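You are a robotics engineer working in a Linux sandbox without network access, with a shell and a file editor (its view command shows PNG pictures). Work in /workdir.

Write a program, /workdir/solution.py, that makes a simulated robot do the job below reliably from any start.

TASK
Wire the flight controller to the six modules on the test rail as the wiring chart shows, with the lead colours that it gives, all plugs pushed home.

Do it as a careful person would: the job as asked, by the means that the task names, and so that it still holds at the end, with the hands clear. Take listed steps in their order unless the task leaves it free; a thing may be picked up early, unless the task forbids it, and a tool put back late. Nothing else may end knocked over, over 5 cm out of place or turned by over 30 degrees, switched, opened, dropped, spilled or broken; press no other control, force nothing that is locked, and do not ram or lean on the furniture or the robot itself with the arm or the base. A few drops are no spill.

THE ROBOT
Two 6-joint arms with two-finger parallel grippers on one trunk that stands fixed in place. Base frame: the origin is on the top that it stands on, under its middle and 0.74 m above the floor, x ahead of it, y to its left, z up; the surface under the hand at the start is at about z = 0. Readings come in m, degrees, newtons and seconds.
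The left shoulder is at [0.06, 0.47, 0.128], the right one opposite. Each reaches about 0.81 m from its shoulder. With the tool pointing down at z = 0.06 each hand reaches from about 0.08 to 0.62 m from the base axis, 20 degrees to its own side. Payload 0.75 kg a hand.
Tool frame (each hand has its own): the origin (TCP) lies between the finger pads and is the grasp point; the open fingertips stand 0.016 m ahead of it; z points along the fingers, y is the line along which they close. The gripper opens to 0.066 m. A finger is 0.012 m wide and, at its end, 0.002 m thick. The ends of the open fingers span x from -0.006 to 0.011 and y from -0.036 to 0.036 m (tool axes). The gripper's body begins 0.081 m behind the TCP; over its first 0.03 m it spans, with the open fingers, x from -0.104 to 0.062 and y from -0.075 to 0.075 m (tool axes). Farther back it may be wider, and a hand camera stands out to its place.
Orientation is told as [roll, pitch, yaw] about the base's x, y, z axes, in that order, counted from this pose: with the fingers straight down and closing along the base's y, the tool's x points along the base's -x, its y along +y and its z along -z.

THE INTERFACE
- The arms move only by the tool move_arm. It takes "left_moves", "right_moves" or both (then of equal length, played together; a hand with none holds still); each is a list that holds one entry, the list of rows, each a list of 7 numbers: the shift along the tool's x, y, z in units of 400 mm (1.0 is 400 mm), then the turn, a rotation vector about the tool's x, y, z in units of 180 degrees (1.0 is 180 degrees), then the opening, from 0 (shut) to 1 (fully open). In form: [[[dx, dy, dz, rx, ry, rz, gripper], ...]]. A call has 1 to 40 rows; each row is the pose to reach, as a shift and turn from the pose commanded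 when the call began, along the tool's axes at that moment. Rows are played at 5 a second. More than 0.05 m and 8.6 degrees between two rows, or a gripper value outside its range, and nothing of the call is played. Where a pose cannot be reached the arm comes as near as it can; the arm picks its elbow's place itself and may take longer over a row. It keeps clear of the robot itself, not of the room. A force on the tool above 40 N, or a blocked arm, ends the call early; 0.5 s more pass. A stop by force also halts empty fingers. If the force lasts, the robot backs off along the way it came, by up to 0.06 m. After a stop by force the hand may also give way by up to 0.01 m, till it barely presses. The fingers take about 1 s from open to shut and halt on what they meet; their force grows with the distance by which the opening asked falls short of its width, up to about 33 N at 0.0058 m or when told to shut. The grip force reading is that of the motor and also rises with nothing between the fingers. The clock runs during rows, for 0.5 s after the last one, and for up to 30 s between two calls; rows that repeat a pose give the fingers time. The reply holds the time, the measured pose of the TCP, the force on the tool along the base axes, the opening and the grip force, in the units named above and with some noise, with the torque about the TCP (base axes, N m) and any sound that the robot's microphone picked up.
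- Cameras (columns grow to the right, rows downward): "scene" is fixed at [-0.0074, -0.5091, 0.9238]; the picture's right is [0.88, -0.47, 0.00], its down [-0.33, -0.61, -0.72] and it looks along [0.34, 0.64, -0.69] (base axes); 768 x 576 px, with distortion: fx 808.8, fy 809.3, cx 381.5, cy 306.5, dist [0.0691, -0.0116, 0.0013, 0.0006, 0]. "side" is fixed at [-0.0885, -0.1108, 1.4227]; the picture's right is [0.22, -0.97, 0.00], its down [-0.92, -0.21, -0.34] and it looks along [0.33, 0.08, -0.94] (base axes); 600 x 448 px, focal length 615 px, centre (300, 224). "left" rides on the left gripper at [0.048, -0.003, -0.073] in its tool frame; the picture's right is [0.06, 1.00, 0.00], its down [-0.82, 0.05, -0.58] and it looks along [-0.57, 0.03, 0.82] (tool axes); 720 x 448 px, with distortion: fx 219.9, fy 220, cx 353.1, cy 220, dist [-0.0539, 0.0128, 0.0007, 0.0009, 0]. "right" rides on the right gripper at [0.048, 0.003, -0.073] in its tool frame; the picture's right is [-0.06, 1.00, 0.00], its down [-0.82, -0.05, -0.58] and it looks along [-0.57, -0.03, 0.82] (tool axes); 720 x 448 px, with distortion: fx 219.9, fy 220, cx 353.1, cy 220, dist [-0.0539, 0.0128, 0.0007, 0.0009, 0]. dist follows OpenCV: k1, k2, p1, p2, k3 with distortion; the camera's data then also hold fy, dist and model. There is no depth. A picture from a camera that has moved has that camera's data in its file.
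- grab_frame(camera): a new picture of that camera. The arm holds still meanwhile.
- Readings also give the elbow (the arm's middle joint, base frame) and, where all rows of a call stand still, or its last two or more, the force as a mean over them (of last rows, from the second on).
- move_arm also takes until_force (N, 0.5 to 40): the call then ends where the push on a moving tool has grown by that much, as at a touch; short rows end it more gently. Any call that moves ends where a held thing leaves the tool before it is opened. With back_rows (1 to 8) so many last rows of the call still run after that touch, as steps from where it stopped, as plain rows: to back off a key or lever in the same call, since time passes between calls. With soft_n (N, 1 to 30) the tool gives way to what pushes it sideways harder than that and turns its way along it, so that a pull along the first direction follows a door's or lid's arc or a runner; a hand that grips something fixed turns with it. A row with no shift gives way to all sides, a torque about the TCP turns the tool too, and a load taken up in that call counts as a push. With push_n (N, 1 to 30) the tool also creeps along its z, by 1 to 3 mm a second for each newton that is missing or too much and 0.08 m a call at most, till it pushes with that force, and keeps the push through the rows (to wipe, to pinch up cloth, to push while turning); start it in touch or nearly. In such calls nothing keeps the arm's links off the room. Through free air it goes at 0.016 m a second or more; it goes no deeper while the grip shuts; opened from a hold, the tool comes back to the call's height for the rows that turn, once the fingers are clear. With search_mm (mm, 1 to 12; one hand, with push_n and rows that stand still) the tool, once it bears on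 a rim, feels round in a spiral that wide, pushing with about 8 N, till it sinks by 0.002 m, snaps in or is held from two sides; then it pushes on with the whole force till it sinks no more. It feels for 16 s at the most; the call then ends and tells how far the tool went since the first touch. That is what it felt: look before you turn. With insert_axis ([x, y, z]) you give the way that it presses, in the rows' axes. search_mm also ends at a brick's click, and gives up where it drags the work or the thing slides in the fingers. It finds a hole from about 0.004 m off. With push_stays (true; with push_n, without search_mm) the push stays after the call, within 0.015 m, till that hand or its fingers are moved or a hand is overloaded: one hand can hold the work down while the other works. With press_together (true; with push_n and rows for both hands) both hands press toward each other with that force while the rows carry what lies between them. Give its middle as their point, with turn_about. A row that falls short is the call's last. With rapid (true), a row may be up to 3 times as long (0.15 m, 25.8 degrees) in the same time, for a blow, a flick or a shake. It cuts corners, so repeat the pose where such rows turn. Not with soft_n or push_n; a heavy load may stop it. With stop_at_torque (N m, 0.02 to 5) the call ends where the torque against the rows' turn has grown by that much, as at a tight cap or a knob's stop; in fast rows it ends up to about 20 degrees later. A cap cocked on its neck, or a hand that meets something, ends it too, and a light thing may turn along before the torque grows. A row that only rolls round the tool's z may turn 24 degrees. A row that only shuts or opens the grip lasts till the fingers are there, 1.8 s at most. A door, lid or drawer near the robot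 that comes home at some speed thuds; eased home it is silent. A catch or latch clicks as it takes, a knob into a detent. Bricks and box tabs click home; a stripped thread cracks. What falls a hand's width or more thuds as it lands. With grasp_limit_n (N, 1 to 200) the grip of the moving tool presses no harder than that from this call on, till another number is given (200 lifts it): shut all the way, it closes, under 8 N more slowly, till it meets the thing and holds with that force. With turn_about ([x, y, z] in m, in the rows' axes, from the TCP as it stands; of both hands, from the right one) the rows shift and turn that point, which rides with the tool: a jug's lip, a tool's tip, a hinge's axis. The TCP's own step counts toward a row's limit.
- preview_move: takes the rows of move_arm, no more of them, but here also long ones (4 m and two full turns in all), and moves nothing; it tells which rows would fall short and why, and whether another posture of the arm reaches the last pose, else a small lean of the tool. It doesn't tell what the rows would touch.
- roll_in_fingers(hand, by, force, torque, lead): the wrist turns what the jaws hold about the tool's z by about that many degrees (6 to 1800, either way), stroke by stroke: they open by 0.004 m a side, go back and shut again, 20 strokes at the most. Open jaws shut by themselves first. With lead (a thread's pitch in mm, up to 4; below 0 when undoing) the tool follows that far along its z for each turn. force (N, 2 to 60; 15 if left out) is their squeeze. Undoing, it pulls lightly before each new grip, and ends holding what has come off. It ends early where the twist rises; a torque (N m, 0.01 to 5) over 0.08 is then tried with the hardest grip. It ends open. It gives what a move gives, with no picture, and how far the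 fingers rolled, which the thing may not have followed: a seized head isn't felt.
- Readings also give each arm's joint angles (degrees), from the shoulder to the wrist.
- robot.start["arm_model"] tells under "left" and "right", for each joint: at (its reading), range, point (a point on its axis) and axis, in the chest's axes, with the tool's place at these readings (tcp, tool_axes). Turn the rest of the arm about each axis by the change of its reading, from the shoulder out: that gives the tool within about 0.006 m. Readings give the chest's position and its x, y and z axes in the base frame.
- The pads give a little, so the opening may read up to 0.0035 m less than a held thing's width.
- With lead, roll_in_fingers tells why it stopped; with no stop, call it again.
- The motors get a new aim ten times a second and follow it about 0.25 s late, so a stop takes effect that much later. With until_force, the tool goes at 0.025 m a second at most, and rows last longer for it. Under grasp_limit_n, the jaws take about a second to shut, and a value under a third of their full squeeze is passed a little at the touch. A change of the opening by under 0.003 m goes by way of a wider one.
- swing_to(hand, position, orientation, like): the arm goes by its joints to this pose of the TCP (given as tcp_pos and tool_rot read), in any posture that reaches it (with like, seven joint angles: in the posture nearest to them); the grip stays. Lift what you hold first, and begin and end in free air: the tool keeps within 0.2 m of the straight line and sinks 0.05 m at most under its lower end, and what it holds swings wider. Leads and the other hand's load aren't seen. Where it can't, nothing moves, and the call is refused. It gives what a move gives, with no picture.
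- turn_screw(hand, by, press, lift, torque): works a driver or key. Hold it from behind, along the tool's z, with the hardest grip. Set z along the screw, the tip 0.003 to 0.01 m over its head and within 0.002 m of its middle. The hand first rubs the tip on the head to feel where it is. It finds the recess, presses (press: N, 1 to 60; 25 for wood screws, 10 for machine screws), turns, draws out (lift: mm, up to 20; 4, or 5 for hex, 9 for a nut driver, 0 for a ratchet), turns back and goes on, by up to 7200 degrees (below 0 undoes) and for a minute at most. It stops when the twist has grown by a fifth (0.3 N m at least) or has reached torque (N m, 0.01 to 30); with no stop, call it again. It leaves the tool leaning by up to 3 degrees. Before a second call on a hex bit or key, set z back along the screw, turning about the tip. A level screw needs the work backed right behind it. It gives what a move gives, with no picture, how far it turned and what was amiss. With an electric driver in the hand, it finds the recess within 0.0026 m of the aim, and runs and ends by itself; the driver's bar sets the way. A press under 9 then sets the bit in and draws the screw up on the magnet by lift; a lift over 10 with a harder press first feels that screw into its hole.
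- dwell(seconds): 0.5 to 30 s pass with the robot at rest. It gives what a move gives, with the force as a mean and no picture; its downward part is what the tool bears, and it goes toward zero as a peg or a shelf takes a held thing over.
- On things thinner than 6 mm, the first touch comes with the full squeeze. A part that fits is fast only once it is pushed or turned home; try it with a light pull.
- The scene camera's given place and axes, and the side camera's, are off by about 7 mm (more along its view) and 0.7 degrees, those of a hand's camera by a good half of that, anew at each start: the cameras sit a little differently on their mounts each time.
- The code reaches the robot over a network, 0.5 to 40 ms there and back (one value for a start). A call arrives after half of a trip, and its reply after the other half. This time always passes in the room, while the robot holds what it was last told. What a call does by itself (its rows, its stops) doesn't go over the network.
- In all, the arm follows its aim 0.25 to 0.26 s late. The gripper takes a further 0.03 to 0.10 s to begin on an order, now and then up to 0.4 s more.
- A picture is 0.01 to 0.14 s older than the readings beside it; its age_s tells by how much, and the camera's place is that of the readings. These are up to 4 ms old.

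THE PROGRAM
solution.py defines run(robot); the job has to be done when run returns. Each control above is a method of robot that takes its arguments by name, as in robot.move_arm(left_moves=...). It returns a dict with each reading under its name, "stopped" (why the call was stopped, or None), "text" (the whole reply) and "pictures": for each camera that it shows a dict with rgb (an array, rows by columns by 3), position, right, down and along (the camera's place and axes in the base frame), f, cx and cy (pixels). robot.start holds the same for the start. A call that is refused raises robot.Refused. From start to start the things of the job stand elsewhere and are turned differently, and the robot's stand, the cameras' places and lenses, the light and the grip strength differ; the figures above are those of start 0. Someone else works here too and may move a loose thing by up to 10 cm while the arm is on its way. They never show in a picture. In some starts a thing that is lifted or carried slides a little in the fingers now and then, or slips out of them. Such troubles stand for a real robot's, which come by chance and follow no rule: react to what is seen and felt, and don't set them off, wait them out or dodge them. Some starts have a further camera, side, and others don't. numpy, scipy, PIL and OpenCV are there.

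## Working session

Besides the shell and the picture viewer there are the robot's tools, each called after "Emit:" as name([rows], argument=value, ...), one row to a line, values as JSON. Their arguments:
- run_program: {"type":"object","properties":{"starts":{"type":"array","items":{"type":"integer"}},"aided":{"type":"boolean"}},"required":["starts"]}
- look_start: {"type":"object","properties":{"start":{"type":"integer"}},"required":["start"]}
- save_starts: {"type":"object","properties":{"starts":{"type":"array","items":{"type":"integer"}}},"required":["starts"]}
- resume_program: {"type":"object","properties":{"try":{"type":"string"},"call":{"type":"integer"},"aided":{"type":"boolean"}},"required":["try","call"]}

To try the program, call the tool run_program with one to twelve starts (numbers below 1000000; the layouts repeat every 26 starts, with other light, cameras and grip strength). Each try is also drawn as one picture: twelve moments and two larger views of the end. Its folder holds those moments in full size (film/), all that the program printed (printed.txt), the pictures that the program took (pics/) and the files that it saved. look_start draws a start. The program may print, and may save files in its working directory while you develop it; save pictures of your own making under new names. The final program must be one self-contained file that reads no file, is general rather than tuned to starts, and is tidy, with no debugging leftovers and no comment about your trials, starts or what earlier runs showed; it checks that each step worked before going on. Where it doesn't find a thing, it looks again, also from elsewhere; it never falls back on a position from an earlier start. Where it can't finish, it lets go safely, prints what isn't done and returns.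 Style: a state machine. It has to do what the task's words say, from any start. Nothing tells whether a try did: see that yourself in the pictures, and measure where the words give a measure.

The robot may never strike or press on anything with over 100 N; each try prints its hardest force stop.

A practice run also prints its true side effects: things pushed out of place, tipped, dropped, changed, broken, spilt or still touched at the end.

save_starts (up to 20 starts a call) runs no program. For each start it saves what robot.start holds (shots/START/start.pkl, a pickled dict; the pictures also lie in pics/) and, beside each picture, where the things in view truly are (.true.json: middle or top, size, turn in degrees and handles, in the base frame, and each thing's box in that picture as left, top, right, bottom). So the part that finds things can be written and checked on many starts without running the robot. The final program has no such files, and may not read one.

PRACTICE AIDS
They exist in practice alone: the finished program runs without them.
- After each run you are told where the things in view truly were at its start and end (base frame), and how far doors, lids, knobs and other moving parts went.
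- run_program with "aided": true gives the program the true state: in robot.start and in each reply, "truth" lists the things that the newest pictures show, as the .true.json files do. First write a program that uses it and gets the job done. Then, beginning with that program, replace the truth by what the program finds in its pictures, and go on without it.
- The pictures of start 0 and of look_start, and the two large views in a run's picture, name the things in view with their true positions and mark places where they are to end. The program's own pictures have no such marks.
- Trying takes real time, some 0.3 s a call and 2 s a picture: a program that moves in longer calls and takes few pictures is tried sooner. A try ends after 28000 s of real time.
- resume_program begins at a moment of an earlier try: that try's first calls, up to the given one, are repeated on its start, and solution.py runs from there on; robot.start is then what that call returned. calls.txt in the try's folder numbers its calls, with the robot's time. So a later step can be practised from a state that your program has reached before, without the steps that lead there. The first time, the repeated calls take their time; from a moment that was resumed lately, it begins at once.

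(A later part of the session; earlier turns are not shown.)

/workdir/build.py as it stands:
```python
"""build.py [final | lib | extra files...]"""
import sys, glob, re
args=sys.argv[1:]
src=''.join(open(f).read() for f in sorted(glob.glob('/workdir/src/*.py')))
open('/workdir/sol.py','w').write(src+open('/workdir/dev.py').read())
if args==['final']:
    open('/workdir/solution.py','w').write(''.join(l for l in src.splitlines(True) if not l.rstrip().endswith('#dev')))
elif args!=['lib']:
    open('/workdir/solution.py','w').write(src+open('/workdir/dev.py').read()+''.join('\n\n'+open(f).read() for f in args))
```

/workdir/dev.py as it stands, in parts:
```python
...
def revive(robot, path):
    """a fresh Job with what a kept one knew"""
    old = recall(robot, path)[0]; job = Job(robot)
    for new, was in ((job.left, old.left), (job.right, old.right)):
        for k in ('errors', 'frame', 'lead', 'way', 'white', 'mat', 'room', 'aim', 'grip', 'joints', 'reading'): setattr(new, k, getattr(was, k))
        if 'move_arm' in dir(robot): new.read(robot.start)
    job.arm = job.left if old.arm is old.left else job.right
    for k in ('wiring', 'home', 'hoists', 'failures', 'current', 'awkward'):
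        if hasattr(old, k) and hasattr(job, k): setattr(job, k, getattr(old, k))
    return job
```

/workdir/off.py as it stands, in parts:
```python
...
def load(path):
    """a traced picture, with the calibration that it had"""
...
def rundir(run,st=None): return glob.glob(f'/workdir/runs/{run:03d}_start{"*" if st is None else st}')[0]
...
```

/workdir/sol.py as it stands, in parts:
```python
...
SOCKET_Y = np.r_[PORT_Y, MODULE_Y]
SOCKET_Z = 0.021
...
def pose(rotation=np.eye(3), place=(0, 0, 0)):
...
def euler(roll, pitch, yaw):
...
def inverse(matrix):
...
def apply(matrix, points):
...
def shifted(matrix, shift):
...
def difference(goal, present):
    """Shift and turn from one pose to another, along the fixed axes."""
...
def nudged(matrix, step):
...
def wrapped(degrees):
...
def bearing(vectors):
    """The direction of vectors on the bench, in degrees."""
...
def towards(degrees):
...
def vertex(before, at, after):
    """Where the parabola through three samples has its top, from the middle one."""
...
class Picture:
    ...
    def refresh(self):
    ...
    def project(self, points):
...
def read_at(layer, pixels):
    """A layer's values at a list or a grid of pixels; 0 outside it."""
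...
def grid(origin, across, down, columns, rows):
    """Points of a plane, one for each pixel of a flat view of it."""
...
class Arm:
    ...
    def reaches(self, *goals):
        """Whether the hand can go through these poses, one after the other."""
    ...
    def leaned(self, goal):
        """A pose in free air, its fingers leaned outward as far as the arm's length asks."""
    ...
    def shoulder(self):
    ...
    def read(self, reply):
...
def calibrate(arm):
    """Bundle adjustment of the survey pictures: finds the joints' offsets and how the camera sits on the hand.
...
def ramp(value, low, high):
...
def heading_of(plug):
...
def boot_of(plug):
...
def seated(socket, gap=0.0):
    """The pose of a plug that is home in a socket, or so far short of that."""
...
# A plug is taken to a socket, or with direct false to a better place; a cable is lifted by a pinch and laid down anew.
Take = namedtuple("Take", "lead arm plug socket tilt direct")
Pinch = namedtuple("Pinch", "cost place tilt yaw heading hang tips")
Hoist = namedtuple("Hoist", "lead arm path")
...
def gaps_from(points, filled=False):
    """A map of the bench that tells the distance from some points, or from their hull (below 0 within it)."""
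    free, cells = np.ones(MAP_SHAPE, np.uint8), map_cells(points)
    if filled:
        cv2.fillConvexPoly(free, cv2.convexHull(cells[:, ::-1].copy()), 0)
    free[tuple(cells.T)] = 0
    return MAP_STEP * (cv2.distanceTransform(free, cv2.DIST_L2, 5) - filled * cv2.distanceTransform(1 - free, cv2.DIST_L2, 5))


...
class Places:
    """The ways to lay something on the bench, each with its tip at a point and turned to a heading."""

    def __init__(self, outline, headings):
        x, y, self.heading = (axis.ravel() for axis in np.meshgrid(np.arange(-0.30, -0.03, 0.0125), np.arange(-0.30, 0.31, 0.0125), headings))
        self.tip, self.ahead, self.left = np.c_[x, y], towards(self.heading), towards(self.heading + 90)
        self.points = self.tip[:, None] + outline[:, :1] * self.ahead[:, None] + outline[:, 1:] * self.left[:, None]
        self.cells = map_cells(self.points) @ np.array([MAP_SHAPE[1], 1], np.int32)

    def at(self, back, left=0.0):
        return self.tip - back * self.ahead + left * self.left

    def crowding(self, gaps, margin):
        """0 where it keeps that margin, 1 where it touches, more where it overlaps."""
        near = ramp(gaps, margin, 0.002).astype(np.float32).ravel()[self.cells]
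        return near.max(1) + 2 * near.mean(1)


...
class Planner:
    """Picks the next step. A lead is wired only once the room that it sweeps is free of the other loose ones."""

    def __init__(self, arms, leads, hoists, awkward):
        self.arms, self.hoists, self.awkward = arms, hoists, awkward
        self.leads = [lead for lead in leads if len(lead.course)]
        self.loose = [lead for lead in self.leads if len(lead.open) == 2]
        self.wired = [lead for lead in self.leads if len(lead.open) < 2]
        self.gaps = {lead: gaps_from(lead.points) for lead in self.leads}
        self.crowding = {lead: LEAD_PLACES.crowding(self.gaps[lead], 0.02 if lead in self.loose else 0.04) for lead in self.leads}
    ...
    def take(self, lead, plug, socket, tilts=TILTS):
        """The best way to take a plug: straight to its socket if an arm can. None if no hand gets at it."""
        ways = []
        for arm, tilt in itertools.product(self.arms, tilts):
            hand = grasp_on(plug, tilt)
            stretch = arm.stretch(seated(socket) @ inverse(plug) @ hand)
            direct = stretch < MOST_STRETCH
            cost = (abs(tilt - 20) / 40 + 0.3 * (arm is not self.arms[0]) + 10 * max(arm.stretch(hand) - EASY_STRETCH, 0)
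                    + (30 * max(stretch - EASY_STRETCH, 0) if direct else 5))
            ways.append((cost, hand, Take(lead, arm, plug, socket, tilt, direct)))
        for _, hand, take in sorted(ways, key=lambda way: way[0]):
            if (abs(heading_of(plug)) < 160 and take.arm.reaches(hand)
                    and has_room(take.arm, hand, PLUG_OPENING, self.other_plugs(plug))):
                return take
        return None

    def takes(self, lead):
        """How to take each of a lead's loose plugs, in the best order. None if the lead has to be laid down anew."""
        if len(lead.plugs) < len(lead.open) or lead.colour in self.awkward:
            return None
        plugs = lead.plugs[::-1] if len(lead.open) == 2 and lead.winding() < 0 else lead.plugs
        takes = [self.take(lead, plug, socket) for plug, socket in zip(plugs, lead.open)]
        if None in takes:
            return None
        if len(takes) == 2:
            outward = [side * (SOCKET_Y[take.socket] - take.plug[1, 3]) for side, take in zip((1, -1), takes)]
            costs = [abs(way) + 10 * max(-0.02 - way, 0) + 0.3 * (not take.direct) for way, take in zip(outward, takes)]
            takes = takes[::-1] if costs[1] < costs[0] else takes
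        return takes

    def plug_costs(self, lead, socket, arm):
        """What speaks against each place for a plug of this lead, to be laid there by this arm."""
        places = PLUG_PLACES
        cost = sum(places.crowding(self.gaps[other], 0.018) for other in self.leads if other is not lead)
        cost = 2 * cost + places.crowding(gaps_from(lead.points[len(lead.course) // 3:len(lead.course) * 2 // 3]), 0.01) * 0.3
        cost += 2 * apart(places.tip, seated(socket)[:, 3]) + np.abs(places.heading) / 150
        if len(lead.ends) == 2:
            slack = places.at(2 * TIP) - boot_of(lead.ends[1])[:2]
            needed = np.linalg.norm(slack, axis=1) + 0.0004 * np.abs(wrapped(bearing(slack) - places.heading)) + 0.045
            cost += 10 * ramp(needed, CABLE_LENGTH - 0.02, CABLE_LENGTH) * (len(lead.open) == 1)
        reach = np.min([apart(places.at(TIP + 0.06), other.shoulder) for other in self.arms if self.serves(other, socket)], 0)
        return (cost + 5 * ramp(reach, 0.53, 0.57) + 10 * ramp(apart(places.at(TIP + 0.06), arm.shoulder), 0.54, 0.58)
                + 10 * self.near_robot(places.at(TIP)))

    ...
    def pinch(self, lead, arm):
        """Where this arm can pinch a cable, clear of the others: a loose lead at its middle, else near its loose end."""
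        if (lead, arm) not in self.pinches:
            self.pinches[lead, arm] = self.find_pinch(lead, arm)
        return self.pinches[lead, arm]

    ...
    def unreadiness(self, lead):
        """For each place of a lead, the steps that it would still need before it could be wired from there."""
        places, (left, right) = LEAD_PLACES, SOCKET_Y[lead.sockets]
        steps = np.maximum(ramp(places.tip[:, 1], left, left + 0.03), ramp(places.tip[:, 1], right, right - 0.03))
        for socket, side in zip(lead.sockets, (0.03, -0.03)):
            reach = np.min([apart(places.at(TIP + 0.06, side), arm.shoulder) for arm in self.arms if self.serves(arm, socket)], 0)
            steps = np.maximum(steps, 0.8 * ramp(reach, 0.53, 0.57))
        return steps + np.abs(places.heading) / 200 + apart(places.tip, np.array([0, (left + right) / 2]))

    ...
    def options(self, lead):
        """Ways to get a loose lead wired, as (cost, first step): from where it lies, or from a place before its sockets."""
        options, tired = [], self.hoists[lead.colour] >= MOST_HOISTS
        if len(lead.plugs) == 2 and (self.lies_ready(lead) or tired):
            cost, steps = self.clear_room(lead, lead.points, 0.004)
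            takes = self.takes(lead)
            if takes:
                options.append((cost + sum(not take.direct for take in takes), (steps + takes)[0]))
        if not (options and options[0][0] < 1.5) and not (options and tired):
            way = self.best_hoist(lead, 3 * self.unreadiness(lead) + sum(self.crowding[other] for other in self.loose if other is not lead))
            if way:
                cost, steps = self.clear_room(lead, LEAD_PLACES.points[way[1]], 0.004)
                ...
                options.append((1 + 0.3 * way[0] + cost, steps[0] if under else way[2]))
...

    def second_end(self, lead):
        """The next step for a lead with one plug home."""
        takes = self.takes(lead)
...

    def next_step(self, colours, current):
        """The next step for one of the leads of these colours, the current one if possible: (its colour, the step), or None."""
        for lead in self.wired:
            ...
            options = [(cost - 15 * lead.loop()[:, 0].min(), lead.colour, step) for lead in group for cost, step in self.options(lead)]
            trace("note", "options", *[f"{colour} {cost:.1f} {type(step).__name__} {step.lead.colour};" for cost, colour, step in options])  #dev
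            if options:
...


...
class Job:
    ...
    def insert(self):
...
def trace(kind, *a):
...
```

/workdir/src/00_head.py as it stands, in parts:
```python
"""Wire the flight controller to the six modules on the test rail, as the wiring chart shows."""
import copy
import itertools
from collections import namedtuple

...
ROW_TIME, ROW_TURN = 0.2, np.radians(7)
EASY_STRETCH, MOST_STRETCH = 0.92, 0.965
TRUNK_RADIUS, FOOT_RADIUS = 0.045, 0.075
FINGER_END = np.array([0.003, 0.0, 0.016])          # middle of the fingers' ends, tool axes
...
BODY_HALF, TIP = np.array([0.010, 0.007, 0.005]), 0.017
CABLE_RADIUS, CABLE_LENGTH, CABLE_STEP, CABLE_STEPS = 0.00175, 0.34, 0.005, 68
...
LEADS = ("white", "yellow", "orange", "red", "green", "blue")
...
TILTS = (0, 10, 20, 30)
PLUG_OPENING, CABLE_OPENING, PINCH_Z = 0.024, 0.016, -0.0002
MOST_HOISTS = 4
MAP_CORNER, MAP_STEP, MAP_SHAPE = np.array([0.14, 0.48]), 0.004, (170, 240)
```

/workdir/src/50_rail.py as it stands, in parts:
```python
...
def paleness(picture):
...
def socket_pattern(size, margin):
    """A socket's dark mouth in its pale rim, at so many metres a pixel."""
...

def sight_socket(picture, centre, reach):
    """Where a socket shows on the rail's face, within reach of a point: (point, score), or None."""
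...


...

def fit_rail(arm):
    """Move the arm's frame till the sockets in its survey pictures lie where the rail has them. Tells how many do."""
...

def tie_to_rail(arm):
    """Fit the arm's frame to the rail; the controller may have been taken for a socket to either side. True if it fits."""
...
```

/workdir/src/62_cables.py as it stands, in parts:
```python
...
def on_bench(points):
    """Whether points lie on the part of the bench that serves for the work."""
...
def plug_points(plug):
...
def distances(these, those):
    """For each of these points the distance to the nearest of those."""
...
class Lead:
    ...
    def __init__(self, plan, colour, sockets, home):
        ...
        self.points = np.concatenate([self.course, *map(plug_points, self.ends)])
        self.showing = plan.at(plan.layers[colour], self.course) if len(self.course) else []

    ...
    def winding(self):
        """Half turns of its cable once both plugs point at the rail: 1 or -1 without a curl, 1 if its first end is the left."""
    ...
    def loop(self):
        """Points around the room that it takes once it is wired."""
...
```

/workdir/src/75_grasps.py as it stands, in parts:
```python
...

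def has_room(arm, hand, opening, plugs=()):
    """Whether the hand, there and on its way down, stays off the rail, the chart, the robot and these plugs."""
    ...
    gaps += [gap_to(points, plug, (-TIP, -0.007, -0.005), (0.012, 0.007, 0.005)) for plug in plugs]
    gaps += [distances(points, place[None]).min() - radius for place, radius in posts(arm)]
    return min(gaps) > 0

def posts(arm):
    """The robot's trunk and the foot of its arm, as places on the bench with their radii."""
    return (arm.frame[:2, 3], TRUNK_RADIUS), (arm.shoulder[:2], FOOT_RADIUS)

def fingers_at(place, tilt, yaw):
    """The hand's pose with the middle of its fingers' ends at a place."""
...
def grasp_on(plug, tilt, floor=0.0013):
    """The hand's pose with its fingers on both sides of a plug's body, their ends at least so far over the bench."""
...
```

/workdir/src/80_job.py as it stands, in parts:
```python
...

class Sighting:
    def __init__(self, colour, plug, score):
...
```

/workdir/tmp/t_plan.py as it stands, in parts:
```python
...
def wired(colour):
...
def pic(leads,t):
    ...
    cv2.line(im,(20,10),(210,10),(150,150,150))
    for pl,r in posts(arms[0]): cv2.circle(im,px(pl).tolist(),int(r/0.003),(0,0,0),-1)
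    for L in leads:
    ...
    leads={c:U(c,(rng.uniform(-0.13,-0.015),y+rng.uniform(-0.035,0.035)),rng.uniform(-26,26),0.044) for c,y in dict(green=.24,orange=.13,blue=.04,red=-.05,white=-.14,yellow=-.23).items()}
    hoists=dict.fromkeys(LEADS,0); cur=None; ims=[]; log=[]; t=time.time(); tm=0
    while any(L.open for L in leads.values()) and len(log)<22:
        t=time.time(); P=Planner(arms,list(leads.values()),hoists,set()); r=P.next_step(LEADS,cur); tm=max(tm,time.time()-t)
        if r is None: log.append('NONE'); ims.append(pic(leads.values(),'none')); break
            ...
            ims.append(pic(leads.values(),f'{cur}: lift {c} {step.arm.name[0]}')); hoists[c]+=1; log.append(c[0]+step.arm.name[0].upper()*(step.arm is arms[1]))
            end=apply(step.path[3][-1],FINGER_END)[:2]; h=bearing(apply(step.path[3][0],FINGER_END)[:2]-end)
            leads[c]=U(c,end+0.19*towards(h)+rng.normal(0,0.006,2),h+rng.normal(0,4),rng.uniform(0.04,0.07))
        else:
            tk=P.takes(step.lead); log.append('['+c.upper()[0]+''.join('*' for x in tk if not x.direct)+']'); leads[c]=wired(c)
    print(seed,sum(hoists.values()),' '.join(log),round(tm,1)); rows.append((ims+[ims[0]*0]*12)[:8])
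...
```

View /workdir/tmp/a.png

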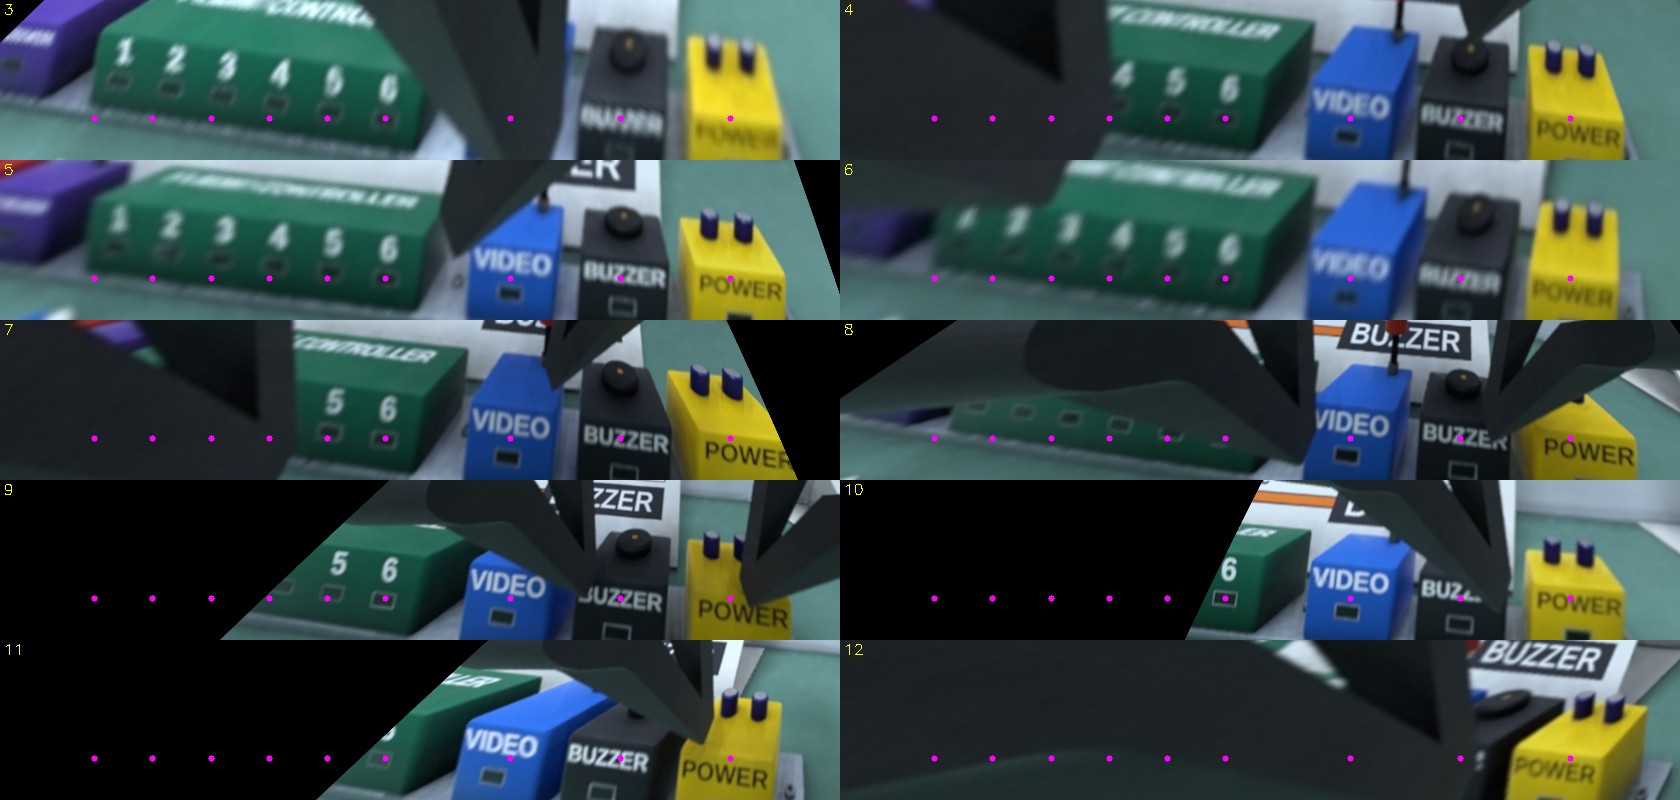

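```bash
cd /workdir && python3 - <<'E'
f='src/50_rail.py'
s=open(f).read()
a=s.index('def sight_socket')
s=s[:a]+'''def sight_sockets(picture):
    """The points of the rail's face where something shows that looks like a socket."""
    size, eye = 0.0004, picture.pose[:3, 3]
    pattern = socket_pattern(size, 0.0002)
    points = grid((0, eye[1] + 0.16, SOCKET_Z + 0.04), (0, -size, 0), (0, 0, -size), 800, 200)
    where = picture.project(points)
    scores = cv2.matchTemplate(read_at(paleness(picture), where), pattern, cv2.TM_CCOEFF_NORMED)
    hidden = (read_at(picture.clear, where) < 0.99).astype(np.float32)
    hidden = cv2.matchTemplate(hidden, np.ones_like(pattern), cv2.TM_CCORR) > 0.5
    peaks = (scores > 0.55) & (scores >= cv2.dilate(scores, np.ones((15, 15)))) & ~hidden
    marks = []
    for row, column in np.argwhere(peaks[1:-1, 1:-1]) + 1:
        offset = [0, vertex(*scores[row, column - 1:column + 2]), vertex(*scores[row - 1:row + 2, column])]
        marks.append(points[row + pattern.shape[0] // 2, column + pattern.shape[1] // 2] - size * np.array(offset))
    return [mark for mark in marks if -eye[0] / ((mark - eye) ** 2).sum() > 2.6]


def set_frame(arm, frame):
    arm.frame = frame
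    for picture in arm.survey:
        picture.refresh()


def on_face(eyes, marks, change):
    """Where the rays from eyes through marks meet the rail's face after a change of the frame."""
    start, ray = apply(change, eyes), (marks - eyes) @ change[:3, :3].T
    return (start - ray * start[:, :1] / ray[:, :1])[:, 1:]


def vote_on_rail(eyes, marks):
    """The change of the frame that brings the most marks onto sockets."""
    best, cell = (0, np.eye(4)), 0.0015
    for yaw, ahead in itertools.product(np.arange(-9, 9.1, 0.5), np.arange(-0.03, 0.031, 0.003)):
        change = pose(euler(0, 0, yaw), marks.mean(0) + (ahead, 0, 0)) @ pose(place=-marks.mean(0))
        y, z = on_face(eyes, marks, change).T
        votes, by_y, by_z = np.histogram2d((SOCKET_Y - y[:, None]).ravel(), np.repeat(SOCKET_Z - z, len(SOCKET_Y)),
                                           (np.arange(-0.075, 0.075, cell), np.arange(-0.015, 0.015, cell)))
        _, count, _, (column, row) = cv2.minMaxLoc(cv2.GaussianBlur(votes, (0, 0), 1.2))
        if count > best[0]:
            best = count, shifted(change, (0, by_y[row] + cell / 2, by_z[column] + cell / 2))
    return best[1]


def fit_rail(arm):
    """Move the arm's frame till the sockets in its survey pictures lie where the rail has them. True if they do."""
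    foot = arm.points[0] * [1, 1, 0]
    for reach in (None, 0.004, 0.002):
        sightings = [(picture.pose[:3, 3], mark) for picture in arm.survey for mark in sight_sockets(picture)]
        if len(sightings) < 8:
            return False
        eyes, marks = np.array(sightings).transpose(1, 0, 2)
        if reach is None:
            set_frame(arm, vote_on_rail(eyes, marks) @ arm.frame)
            continue
        sockets = np.c_[SOCKET_Y[np.abs(marks[:, 1:2] - SOCKET_Y).argmin(1)], np.full(len(marks), SOCKET_Z)]
        near = np.linalg.norm(marks[:, 1:] - sockets, axis=1) < 1.5 * reach
        if near.sum() < 8:
            return False
        eyes, marks, sockets = eyes[near], marks[near], sockets[near]
        fineness = -eyes[:, :1] / ((marks - eyes) ** 2).sum(1)[:, None] / 0.002

        def misses(step):
            change = nudged(np.eye(4), step)
            return np.r_[((on_face(eyes, marks, change) - sockets) * fineness).ravel(), apply(change @ arm.frame, foot)[2] / 0.001]

        fit = least_squares(misses, np.zeros(6), loss="cauchy", f_scale=reach / 0.002, x_scale=0.001)
        set_frame(arm, nudged(np.eye(4), fit.x) @ arm.frame)
    good = np.hypot(*fit.fun[:-1].reshape(-1, 2).T) < 2
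    trace("note", f"rail {arm.name} {len(near)} seen {len(good)} near {good.sum()} good rms {fit.fun[:-1].reshape(-1, 2)[good].std(0).round(2)} frame {difference(inverse(arm.frame), np.eye(4)).round(4)}")  #dev
    return good.sum() >= 10 and len(set(sockets[good, 0])) >= 4
'''
open(f,'w').write(s)
s=open('src/70_survey.py').read().replace('tie_to_rail','fit_rail'); open('src/70_survey.py','w').write(s)
E
cat > tmp/t_rail.py <<'E'
import sys; sys.path.insert(0,'/workdir')
from off import *
run,st,name=int(sys.argv[1]),int(sys.argv[2]),sys.argv[3]
P=[load(f) for f in sorted(glob.glob(rundir(run,st)+'/pk/*.pkl'))[:45]]
P=[p for p in P if p.arm.name==name][:13 if name=='right' else 17]
arm=P[-1].arm; arm.survey=P
for p in P: p.arm=arm; p.refresh()
t=time.time(); calibrate(arm); t=time.time(); print(fit_rail(arm),time.time()-t)
F=arm.frame
for sh,yaw in (((0.015,0.029,0.004),4),((-0.015,-0.058,-0.004),-5)):
    set_frame(arm,pose(euler(0,0,yaw),sh)@F); fit_rail(arm)
E
python3 build.py lib && for a in "20 right" "11 right" "15 right" "15 left" "11 left" "20 left"; do python3 tmp/t_rail.py 14 $a | grep -v calib; done
```

```text
rail right 55 seen 19 near 19 good rms [0.23 0.37] frame [ 0.4619  0.198  -0.0039 -0.0041  0.003   0.0093]
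True 3.208322048187256
rail right 55 seen 19 near 19 good rms [0.23 0.37] frame [ 0.4619  0.198  -0.0039 -0.0041  0.003   0.0093]
rail right 54 seen 19 near 19 good rms [0.23 0.37] frame [ 0.4619  0.198  -0.0039 -0.0041  0.003   0.0093]
rail right 62 seen 25 near 25 good rms [0.48 0.26] frame [ 0.4792  0.1856  0.0017  0.0053  0.0044 -0.0121]
True 3.2583391666412354
rail right 78 seen 10 near 5 good rms [0.39 0.53] frame [ 0.4703  0.1193 -0.0115  0.0658  0.1191  0.0274]
rail right 62 seen 25 near 25 good rms [0.48 0.26] frame [ 0.4792  0.1856  0.0017  0.0054  0.0044 -0.0121]
rail right 73 seen 24 near 22 good rms [0.22 0.29] frame [ 0.4833  0.1849  0.0005  0.0011  0.0005 -0.0133]
True 3.2110824584960938
rail right 73 seen 24 near 22 good rms [0.22 0.29] frame [ 0.4833  0.1849  0.0005  0.0011  0.0005 -0.0133]
rail left 103 seen 41 near 38 good rms [0.37 0.36] frame [ 0.4724  0.1916 -0.0065  0.001   0.0153 -0.0009]
True 4.271044731140137
rail left 104 seen 41 near 38 good rms [0.37 0.36] frame [ 0.4724  0.1916 -0.0065  0.001   0.0152 -0.0009]
rail left 102 seen 41 near 38 good rms [0.37 0.35] frame [ 0.4724  0.1916 -0.0065  0.001   0.0152 -0.0009]
rail left 133 seen 46 near 45 good rms [0.64 0.47] frame [ 0.4817  0.1927  0.0005 -0.0003 -0.0009  0.0005]
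True 4.909146070480347
rail left 133 seen 46 near 45 good rms [0.64 0.47] frame [ 0.4817  0.1927  0.0005 -0.0003 -0.0009  0.0005]
rail left 135 seen 46 near 45 good rms [0.64 0.47] frame [ 0.4817  0.1927  0.0005 -0.0003 -0.0009  0.0004]
rail left 116 seen 44 near 44 good rms [0.21 0.23] frame [ 0.4833  0.1995  0.0072 -0.0043 -0.0142  0.0134]
True 4.687059164047241
rail left 116 seen 44 near 44 good rms [0.21 0.23] frame [ 0.4833  0.1995  0.0072 -0.0043 -0.0142  0.0134]
rail left 116 seen 44 near 44 good rms [0.21 0.23] frame [ 0.4833  0.1995  0.0072 -0.0043 -0.0142  0.0134]
```

```bash
cd /workdir && cat > src/77_planner.py <<'E'


# --------------------------------------------------------------------------- what to do next

# A plug is taken to a socket, or with direct false to a better place; a cable is lifted by a pinch and laid down anew.
Take = namedtuple("Take", "lead arm plug socket tilt direct")
Pinch = namedtuple("Pinch", "cost place tilt yaw heading hang tips")
Hoist = namedtuple("Hoist", "lead arm pinch place heading")


def map_cells(points):
    return np.clip(np.round((MAP_CORNER - points[..., :2]) / MAP_STEP), 0, np.subtract(MAP_SHAPE, 1)).astype(np.int32)


def gaps_from(points, filled=False):
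    """A map of the bench that tells the distance from some points, or from their hull (below 0 within it)."""
    free, cells = np.ones(MAP_SHAPE, np.uint8), map_cells(points)
    if filled:
        cv2.fillConvexPoly(free, cv2.convexHull(cells[:, ::-1].copy()), 0)
    free[tuple(cells.T)] = 0
    return MAP_STEP * (cv2.distanceTransform(free, cv2.DIST_L2, 5) - filled * cv2.distanceTransform(1 - free, cv2.DIST_L2, 5))


def least_gap(gaps, points):
    return gaps[tuple(map_cells(points).T)].min()


def apart(points, place):
    return np.linalg.norm(points - place[:2], axis=-1)


class Places:
    """The ways to lay something on the bench, each with its tip at a point and turned to a heading."""

    def __init__(self, outline, headings):
        x, y, heading = (axis.ravel() for axis in np.meshgrid(np.arange(-0.30, -0.03, 0.0125), np.arange(-0.30, 0.31, 0.0125), headings))
        tip = np.c_[x, y]
        points = tip[:, None] + outline[:, :1] * towards(heading)[:, None] + outline[:, 1:] * towards(heading + 90)[:, None]
        fits = on_bench(points + (0.012, 0)).all(1) & on_bench(points).all(1)
        self.tip, self.heading, self.points = tip[fits], heading[fits], points[fits]
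        self.ahead, self.left = towards(self.heading), towards(self.heading + 90)
        self.cells = map_cells(self.points) @ np.array([MAP_SHAPE[1], 1], np.int32)

    def at(self, back, left=0.0):
        return self.tip - back * self.ahead + left * self.left

    def crowding(self, gaps, margin):
        """0 where it keeps that margin, 1 where it touches, more where it overlaps."""
        near = ramp(gaps, margin, 0.002).astype(np.float32).ravel()[self.cells]
        return near.max(1) + 2 * near.mean(1)


LEAD_PLACES = Places(np.array([(x, y) for x in np.linspace(0, -0.165, 12) for y in (-0.036, 0, 0.036)]
                              + [(-0.18, -0.022), (-0.19, 0), (-0.18, 0.022)]), range(-60, 61, 15))
PLUG_PLACES = Places(np.array([(x, y) for x in (-0.005, -0.017, -0.029) for y in (-0.012, 0, 0.012)] + [(-0.04, 0)]), range(-105, 106, 15))


def hoist_path(hoist):
    """The hand's poses to peel a pinched cable off the bench, to carry it, and to lay it down."""
    arm, pinch, place = hoist.arm, hoist.pinch, hoist.place
    swing, ahead, top = hoist.heading - pinch.heading, towards(hoist.heading) * pinch.hang, pinch.hang + 0.03
    if len(hoist.lead.open) == 2 and abs(swing) > 120:
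        swing -= np.copysign(180, swing)

    def hand(point, height, share):
        return arm.leaned(fingers_at((*point, height), 0, pinch.yaw + share * swing))

    over = pinch.place + 0.75 * (pinch.tips - pinch.place)
    over[0] = min(over[0], -0.04)
    over += (arm.shoulder[:2] - over) * max(1 - HAND_RANGE / apart(over, arm.shoulder), 0)
    return ([hand(pinch.place + along * (over - pinch.place), up * top, 0) for along, up in ((0.2, 0.27), (0.63, 0.6), (1, 1))],
            [hand((over + place + 0.9 * ahead) / 2, top, 0.5), hand(place + 0.9 * ahead, top, 1)],
            [hand(place + along * ahead, up * pinch.hang + 0.005, 1) for along, up in ((0.85, 0.9), (0.53, 0.68), (0.18, 0.32), (0, 0))])


class Planner:
    """Picks the next step. A lead is wired only once the room that it sweeps is free of the other loose ones."""

    def __init__(self, arms, leads, record):
        self.arms, self.record = arms, record
        self.leads = [lead for lead in leads if len(lead.points)]
        self.loose = [lead for lead in self.leads if len(lead.open) == 2]
        self.wired = [lead for lead in self.leads if len(lead.open) < 2]
        self.gaps = {lead: gaps_from(lead.points) for lead in self.leads}
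        self.crowding = {lead: LEAD_PLACES.crowding(self.gaps[lead], 0.02 if lead in self.loose else 0.035) for lead in self.leads}
        self.loops = {lead: LEAD_PLACES.crowding(gaps_from(lead.loop(), True), 0.025) for lead in self.leads if lead.open}
        self.pinch, self.unreadiness = functools.cache(self.pinch), functools.cache(self.unreadiness)
        self.hoist_to, self.hardship = functools.cache(self.hoist_to), functools.cache(self.hardship)

    def near_robot(self, hands):
        return sum(ramp(apart(hands, place), radius + 0.125, radius + 0.1) for place, radius in posts(self.arms))

    def remoteness(self, socket, hands):
        """0 where a hand that gets to this socket has an easy reach, 1 where none reaches."""
        arms = [arm for arm in self.arms if arm.stretch(grasp_on(seated(socket), TILTS[-1])) < MOST_STRETCH]
        return ramp(np.min([apart(hands, arm.shoulder) for arm in arms or self.arms], 0), HAND_RANGE - 0.055, HAND_RANGE - 0.015)

    # -- single plugs

    def other_plugs(self, plug=None):
        return [end for lead in self.leads for end in lead.ends if end is not plug]

    def take(self, lead, plug, socket):
        """The best way to take a plug: straight to its socket if an arm can. None if no hand gets at it."""
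        ways = []
        for arm, tilt in itertools.product(self.arms, TILTS):
            hand = grasp_on(plug, tilt)
            stretch = arm.stretch(seated(socket) @ inverse(plug) @ hand)
            direct = stretch < MOST_STRETCH
            cost = (abs(tilt - 20) / 40 + 0.3 * (arm is not self.arms[0]) + 10 * max(arm.stretch(hand) - EASY_STRETCH, 0)
                    + (30 * max(stretch - EASY_STRETCH, 0) if direct else 5) + self.record.misfits[socket, arm.name, tilt])
            ways.append((cost, hand, Take(lead, arm, plug, socket, tilt, direct)))
        for _, hand, take in sorted(ways, key=lambda way: way[0]):
            if abs(heading_of(plug)) < 160 and take.arm.reaches(hand) and has_room(self.arms, hand, PLUG_OPENING, self.other_plugs(plug)):
                return take
        return None

    def takes(self, lead):
        """How to take each of a lead's loose plugs, in the best order. None if the lead has to be laid down anew."""
        if len(lead.plugs) < len(lead.open) or lead.colour in self.record.awkward:
            return None
        plugs = lead.plugs[::-1] if len(lead.open) == 2 and lead.winding() < 0 else lead.plugs
        takes = [self.take(lead, plug, socket) for plug, socket in zip(plugs, lead.open)]
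        if None in takes:
            return None
        if len(takes) == 2:
            outward = [side * (SOCKET_Y[take.socket] - take.plug[1, 3]) for side, take in zip((1, -1), takes)]
            costs = [abs(way) + 10 * max(-0.02 - way, 0) + 0.3 * (not take.direct) for way, take in zip(outward, takes)]
            takes = takes[::-1] if costs[1] < costs[0] else takes
        return takes

    def plug_costs(self, lead, plug, socket, arm):
        """What speaks against each place for a plug of this lead, to be laid there by this arm."""
        places, twins = PLUG_PLACES, [end for end in lead.ends if end is not plug]
        cost = 2 * sum(places.crowding(self.gaps[other], 0.018) for other in self.leads if other is not lead)
        cost += 2 * apart(places.tip, seated(socket)[:, 3]) + np.abs(places.heading) / 150
        for twin in twins[:1]:
            half = lead.course[:CABLE_STEPS // 3] if twin is lead.ends[0] else lead.course[-CABLE_STEPS // 3:]
            slack = places.at(2 * TIP) - boot_of(twin)[:2]
            needed = np.linalg.norm(slack, axis=1) + 0.0004 * np.abs(wrapped(bearing(slack) - places.heading)) + 0.045
            cost += places.crowding(gaps_from(np.r_[half, plug_points(twin)]), 0.02) + 10 * ramp(needed, CABLE_LENGTH - 0.02, CABLE_LENGTH)
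        hands = places.at(TIP + 0.06)
        return (cost + 5 * self.remoteness(socket, hands) + 10 * ramp(apart(hands, arm.shoulder), HAND_RANGE - 0.045, HAND_RANGE)
                + 10 * self.near_robot(places.at(TIP)))

    def plug_places(self, take):
        """The poses in which to lay down a plug that doesn't go straight to its socket, the best first."""
        order = np.argsort(self.plug_costs(take.lead, take.plug, take.socket, take.arm))[:40]
        return [pose(euler(0, 0, PLUG_PLACES.heading[k]), (*PLUG_PLACES.at(TIP)[k], BODY_HALF[2])) for k in order]

    # -- whole leads

    def pinch(self, lead, arm):
        """Where this arm can pinch a cable, clear of the others: a loose lead at its middle, else near its loose end."""
        whole, way = len(lead.open) == 2, 1 if lead.plugs else -1
        course, showing, steps = lead.course[::way], lead.showing[::way], np.arange(len(lead.course))
        if len(course) < 8:
            return None
        best = 6 if not whole else CABLE_STEPS // 2 if len(lead.ends) == 1 and way == 1 else len(course) // 2
        around = np.concatenate([np.zeros((0, 2)), *map(plug_points, lead.ends)] + [other.points for other in self.leads if other is not lead])
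        gaps = np.minimum(distances(course, around), (cdist(course, course) + (np.abs(steps[:, None] - steps) < 7)).min(1))
        costs = (np.abs(steps - best) / 8 + 4 * ramp(gaps, 0.018, 0.007) + 2 * ramp(showing, 0.25, 0.05)
                 + 4 * (distances(course, self.record.missed) < 0.015) + 4 * self.near_robot(course))
        usable = (gaps > 0.005) & (apart(course, arm.shoulder) < HAND_RANGE + 0.07) & (steps > 2) & (steps < len(course) - (3 if whole else 16))
        for k in np.argsort(costs)[usable[np.argsort(costs)]][:20]:
            heading = bearing(course[k - 2] - course[k + 2])
            tips = (course[0] + course[-1]) / 2 if whole else course[0]
            hang = min(CABLE_STEP * (CABLE_STEPS // 2 + abs(k - best)) + 0.022 if whole else CABLE_STEP * k + 2 * TIP, 0.23)
            yaw = wrapped(2 * heading) / 2
            for tilt, yaw in itertools.product((0, 14, -14, 25, -25), (yaw, yaw - np.copysign(180, yaw))):
                hand = fingers_at((*course[k], PINCH_Z), tilt, yaw)
                if abs(yaw) < 125 and arm.reaches(hand) and has_room(self.arms, hand, CABLE_OPENING, self.other_plugs()):
                    if whole:
                        heading += 90 * np.sign(wrapped(bearing(tips - course[k]) - heading))
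                    cost = costs[k] / 4 + abs(tilt) / 100 + 0.2 * (arm is not self.arms[0])
                    return Pinch(cost, course[k], tilt, yaw, wrapped(heading), hang, tips)
        return None

    def hardship(self, lead, arm, places):
        """What speaks against each place as the hand's way to it goes."""
        pinch = self.pinch(lead, arm)
        return (pinch.cost + 20 * self.near_robot(places.at(pinch.hang))
                + 20 * ramp(apart(places.at(0.1 * pinch.hang), arm.shoulder), HAND_RANGE, HAND_RANGE + 0.015))

    def hoist_to(self, lead, arm, places, k):
        """The step that lifts a lead to one of the places; None if the arm doesn't reach all the way."""
        pinch = self.pinch(lead, arm)
        hoist = Hoist(lead, arm, pinch, places.at(pinch.hang)[k], places.heading[k])
        return hoist if arm.reaches(*(part[-1] for part in hoist_path(hoist))) else None

    def best_hoist(self, lead, places, costs):
        """The cheapest place to which a lead can be lifted, by costs for each arm: (cost, its number, the step), or None."""
        ways = []
        for arm in self.arms:
            if self.pinch(lead, arm):
                total = costs(arm) + self.hardship(lead, arm, places)
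                ways += [(total[k], k, arm) for k in np.argsort(total)[:40]]
        for cost, k, arm in sorted(ways, key=lambda way: way[0]):
            if self.hoist_to(lead, arm, places, k):
                return cost, k, self.hoist_to(lead, arm, places, k)
        return None

    def new_place(self, lead, costs):
        costs = costs + 4 * sum(self.crowding[other] for other in self.wired)
        return self.best_hoist(lead, LEAD_PLACES, lambda arm: costs)

    def unreadiness(self, lead):
        """For each place of a lead, the steps that it would still need before it could be wired from there."""
        places, (left, right) = LEAD_PLACES, SOCKET_Y[lead.sockets]
        steps = np.maximum(ramp(places.tip[:, 1], left, left + 0.03), ramp(places.tip[:, 1], right, right - 0.03))
        steps = np.maximum(steps, ramp(places.tip[:, 0], -0.23, -0.26))
        for socket, side in zip(lead.sockets, (0.03, -0.03)):
            steps = np.maximum(steps, 0.8 * self.remoteness(socket, places.at(TIP + 0.06, side)))
        return steps + np.abs(places.heading) / 200 + apart(places.tip, np.array([0, (left + right) / 2]))

    def lies_ready(self, lead):
        left, right = SOCKET_Y[lead.sockets]
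        return (right - 0.04 < np.mean([plug[1, 3] for plug in lead.plugs]) < left + 0.04 and abs(lead.winding()) == 1
                and all(abs(heading_of(plug)) < 85 and plug[0, 3] > -0.31 for plug in lead.plugs)
                and (lead.colour in self.record.on_top or all(least_gap(self.gaps[other], lead.points) > 0.004 for other in self.wired)))

    def clear_room(self, lead, points):
        """The cost of lifting the other loose leads out of the room that this one sweeps from these points, and the steps."""
        room = gaps_from(np.concatenate([lead.loop(), points]), True)
        in_room, crowding = LEAD_PLACES.crowding(room, 0.025), {other: self.crowding[other] for other in self.loose}
        blocking = [other for other in self.loose if other is not lead and self.record.hoists[other.colour] < MOST_HOISTS
                    and least_gap(room, other.points) < 0.004]
        total, steps = 0.0, []
        while blocking:
            ways = [self.new_place(other, 4 * in_room + 3 * sum(crowding[each] for each in crowding if each is not other)
                                   + 0.7 * self.unreadiness(other) + 0.15 * sum(self.loops[each] for each in self.loops if each is not other))
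                    for other in blocking]
            if not any(ways):
                return total + 6 * len(blocking), steps
            cost, k, step = min(filter(None, ways), key=lambda way: way[0])
            total, crowding[step.lead] = total + 1 + cost, LEAD_PLACES.crowding(gaps_from(LEAD_PLACES.points[k]), 0.02)
            steps.append(step), blocking.remove(step.lead)
        return total, steps

    def options(self, lead):
        """Ways to get a loose lead wired, as (cost, first step): from where it lies, or from a place before its sockets."""
        options, tired = [], self.record.hoists[lead.colour] >= MOST_HOISTS
        takes = self.takes(lead)
        if takes:
            cost, steps = self.clear_room(lead, lead.points)
            options.append((cost + sum(not take.direct for take in takes) + 30 * (not self.lies_ready(lead)), (steps + takes)[0]))
        if not (options and (tired or options[0][0] < 1.5)):
            way = self.new_place(lead, 3 * self.unreadiness(lead) + sum(self.crowding[other] for other in self.loose if other is not lead))
            if way:
                cost, steps = self.clear_room(lead, LEAD_PLACES.points[way[1]])
                under = [step for step in steps if least_gap(self.gaps[step.lead], LEAD_PLACES.points[way[1]]) < 0.012]
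                options.append((1 + 0.3 * way[0] + cost + self.record.hoists[lead.colour], steps[0] if under else way[2]))
        return options

    def second_end(self, lead):
        """The next step for a lead with one plug home."""
        takes = self.takes(lead)
        if takes:
            return takes[0]
        plug = lead.plugs[0] if lead.plugs else None
        way = self.best_hoist(lead, PLUG_PLACES, lambda arm: self.plug_costs(lead, plug, lead.open[0], arm))
        return way and way[2]

    def next_step(self, colours, current):
        """The next step for one of the leads of these colours, the current one if possible: (its colour, the step), or None."""
        for lead in self.wired:
            step = lead.open and lead.colour in colours and self.second_end(lead)
            if step:
                return lead.colour, step
        leads = [lead for lead in self.loose if lead.colour in colours]
        for group in ([lead for lead in leads if lead.colour == current], leads):
            options = [(cost - 15 * lead.loop()[:, 0].min(), lead.colour, step) for lead in group for cost, step in self.options(lead)]
            trace("note", "options", *[f"{colour} {cost:.1f} {type(step).__name__} {step.lead.colour};" for cost, colour, step in options])  #dev
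            if options:
                return min(options, key=lambda option: option[0])[1:]
        return None


class Record:
    """What the work so far has taught."""

    def __init__(self):
        self.hoists, self.setbacks, self.misfits = Counter(), Counter(), Counter()
        self.awkward, self.on_top, self.missed = set(), set(), np.zeros((0, 2))
E
python3 - <<'E'
def sub(f,a,b):
    s=open(f).read(); assert a in s,(f,a); open(f,'w').write(s.replace(a,b))
sub('/workdir/src/00_head.py',"import copy\nimport itertools\nfrom collections import namedtuple","import functools\nimport itertools\nfrom collections import Counter, namedtuple")
sub('/workdir/src/00_head.py',"EASY_STRETCH, MOST_STRETCH = 0.92, 0.965\n","EASY_STRETCH, MOST_STRETCH, HAND_RANGE = 0.92, 0.965, 0.585\n")
sub('/workdir/src/75_grasps.py',"def has_room(arm, hand","def has_room(arms, hand")
sub('/workdir/src/75_grasps.py',"in posts(arm)]","in posts(arms)]")
sub('/workdir/src/75_grasps.py','''def posts(arm):
    """The robot's trunk and the foot of its arm, as places on the bench with their radii."""
    return (arm.frame[:2, 3], TRUNK_RADIUS), (arm.shoulder[:2], FOOT_RADIUS)''','''def posts(arms):
    """The robot's trunk and the feet of its arms, as places on the bench with their radii."""
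    return [(arms[0].frame[:2, 3], TRUNK_RADIUS)] + [(arm.shoulder[:2], FOOT_RADIUS) for arm in arms]''')
sub('/workdir/src/62_cables.py',"if len(self.course) else []","if len(self.course) else np.zeros(0)")
sub('/workdir/tmp/t_plan.py',"posts(arms[0])","posts(arms)")
sub('/workdir/tmp/t_plan.py',"hoists=dict.fromkeys(LEADS,0);","rec=Record(); hoists=rec.hoists;")
sub('/workdir/tmp/t_plan.py',"hoists,set())","rec)")
sub('/workdir/tmp/t_plan.py',"end=apply(step.path[3][-1],FINGER_END)[:2]; h=bearing(apply(step.path[3][0],FINGER_END)[:2]-end)","end=step.place; h=step.heading; rec.on_top.add(c)")
sub('/workdir/tmp/t_plan.py',"leads[c]=wired(c)","leads[c]=wired(c); rec.on_top.clear()")
sub('/workdir/tmp/t_plan.py',"[:8])","[:9])")
sub('/workdir/dev.py',"'hoists', 'failures', 'current', 'awkward'","'record', 'current'")
E
sed -i 's/^class Sighting/class _S/' src/80_job.py; sed -i 's/^OVERVIEWS.*/OVERVIEWS=[]/' src/80_job.py; python3 build.py lib && time python3 tmp/t_plan.py 0 7
```

```text
0 6 o y wR [O] b [R*] g [G] [Y] [B] w [W] 10.8
1 7 b r [W] o [O] y [Y] b [B] g [G] r [R] 12.2
2 8 b r [W] yR o [O] g [G] b [B] r [R] y [Y] 2.4
3 6 r [B] o [W] o [O] y [R] g g [Y] [G] 7.0
4 7 g r o [B] w [W] yR [R] o [G] [O] y [Y] 2.6
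5 8 y o b [Y] w [R*] wR [O] g [B] g [G] w [W] 9.6
6 9 b g o [B] g [G] w r [W] y [R] o [O] y [Y] 2.1
real	1m39.141s
user	1m38.850s
sys	0m0.276s
```

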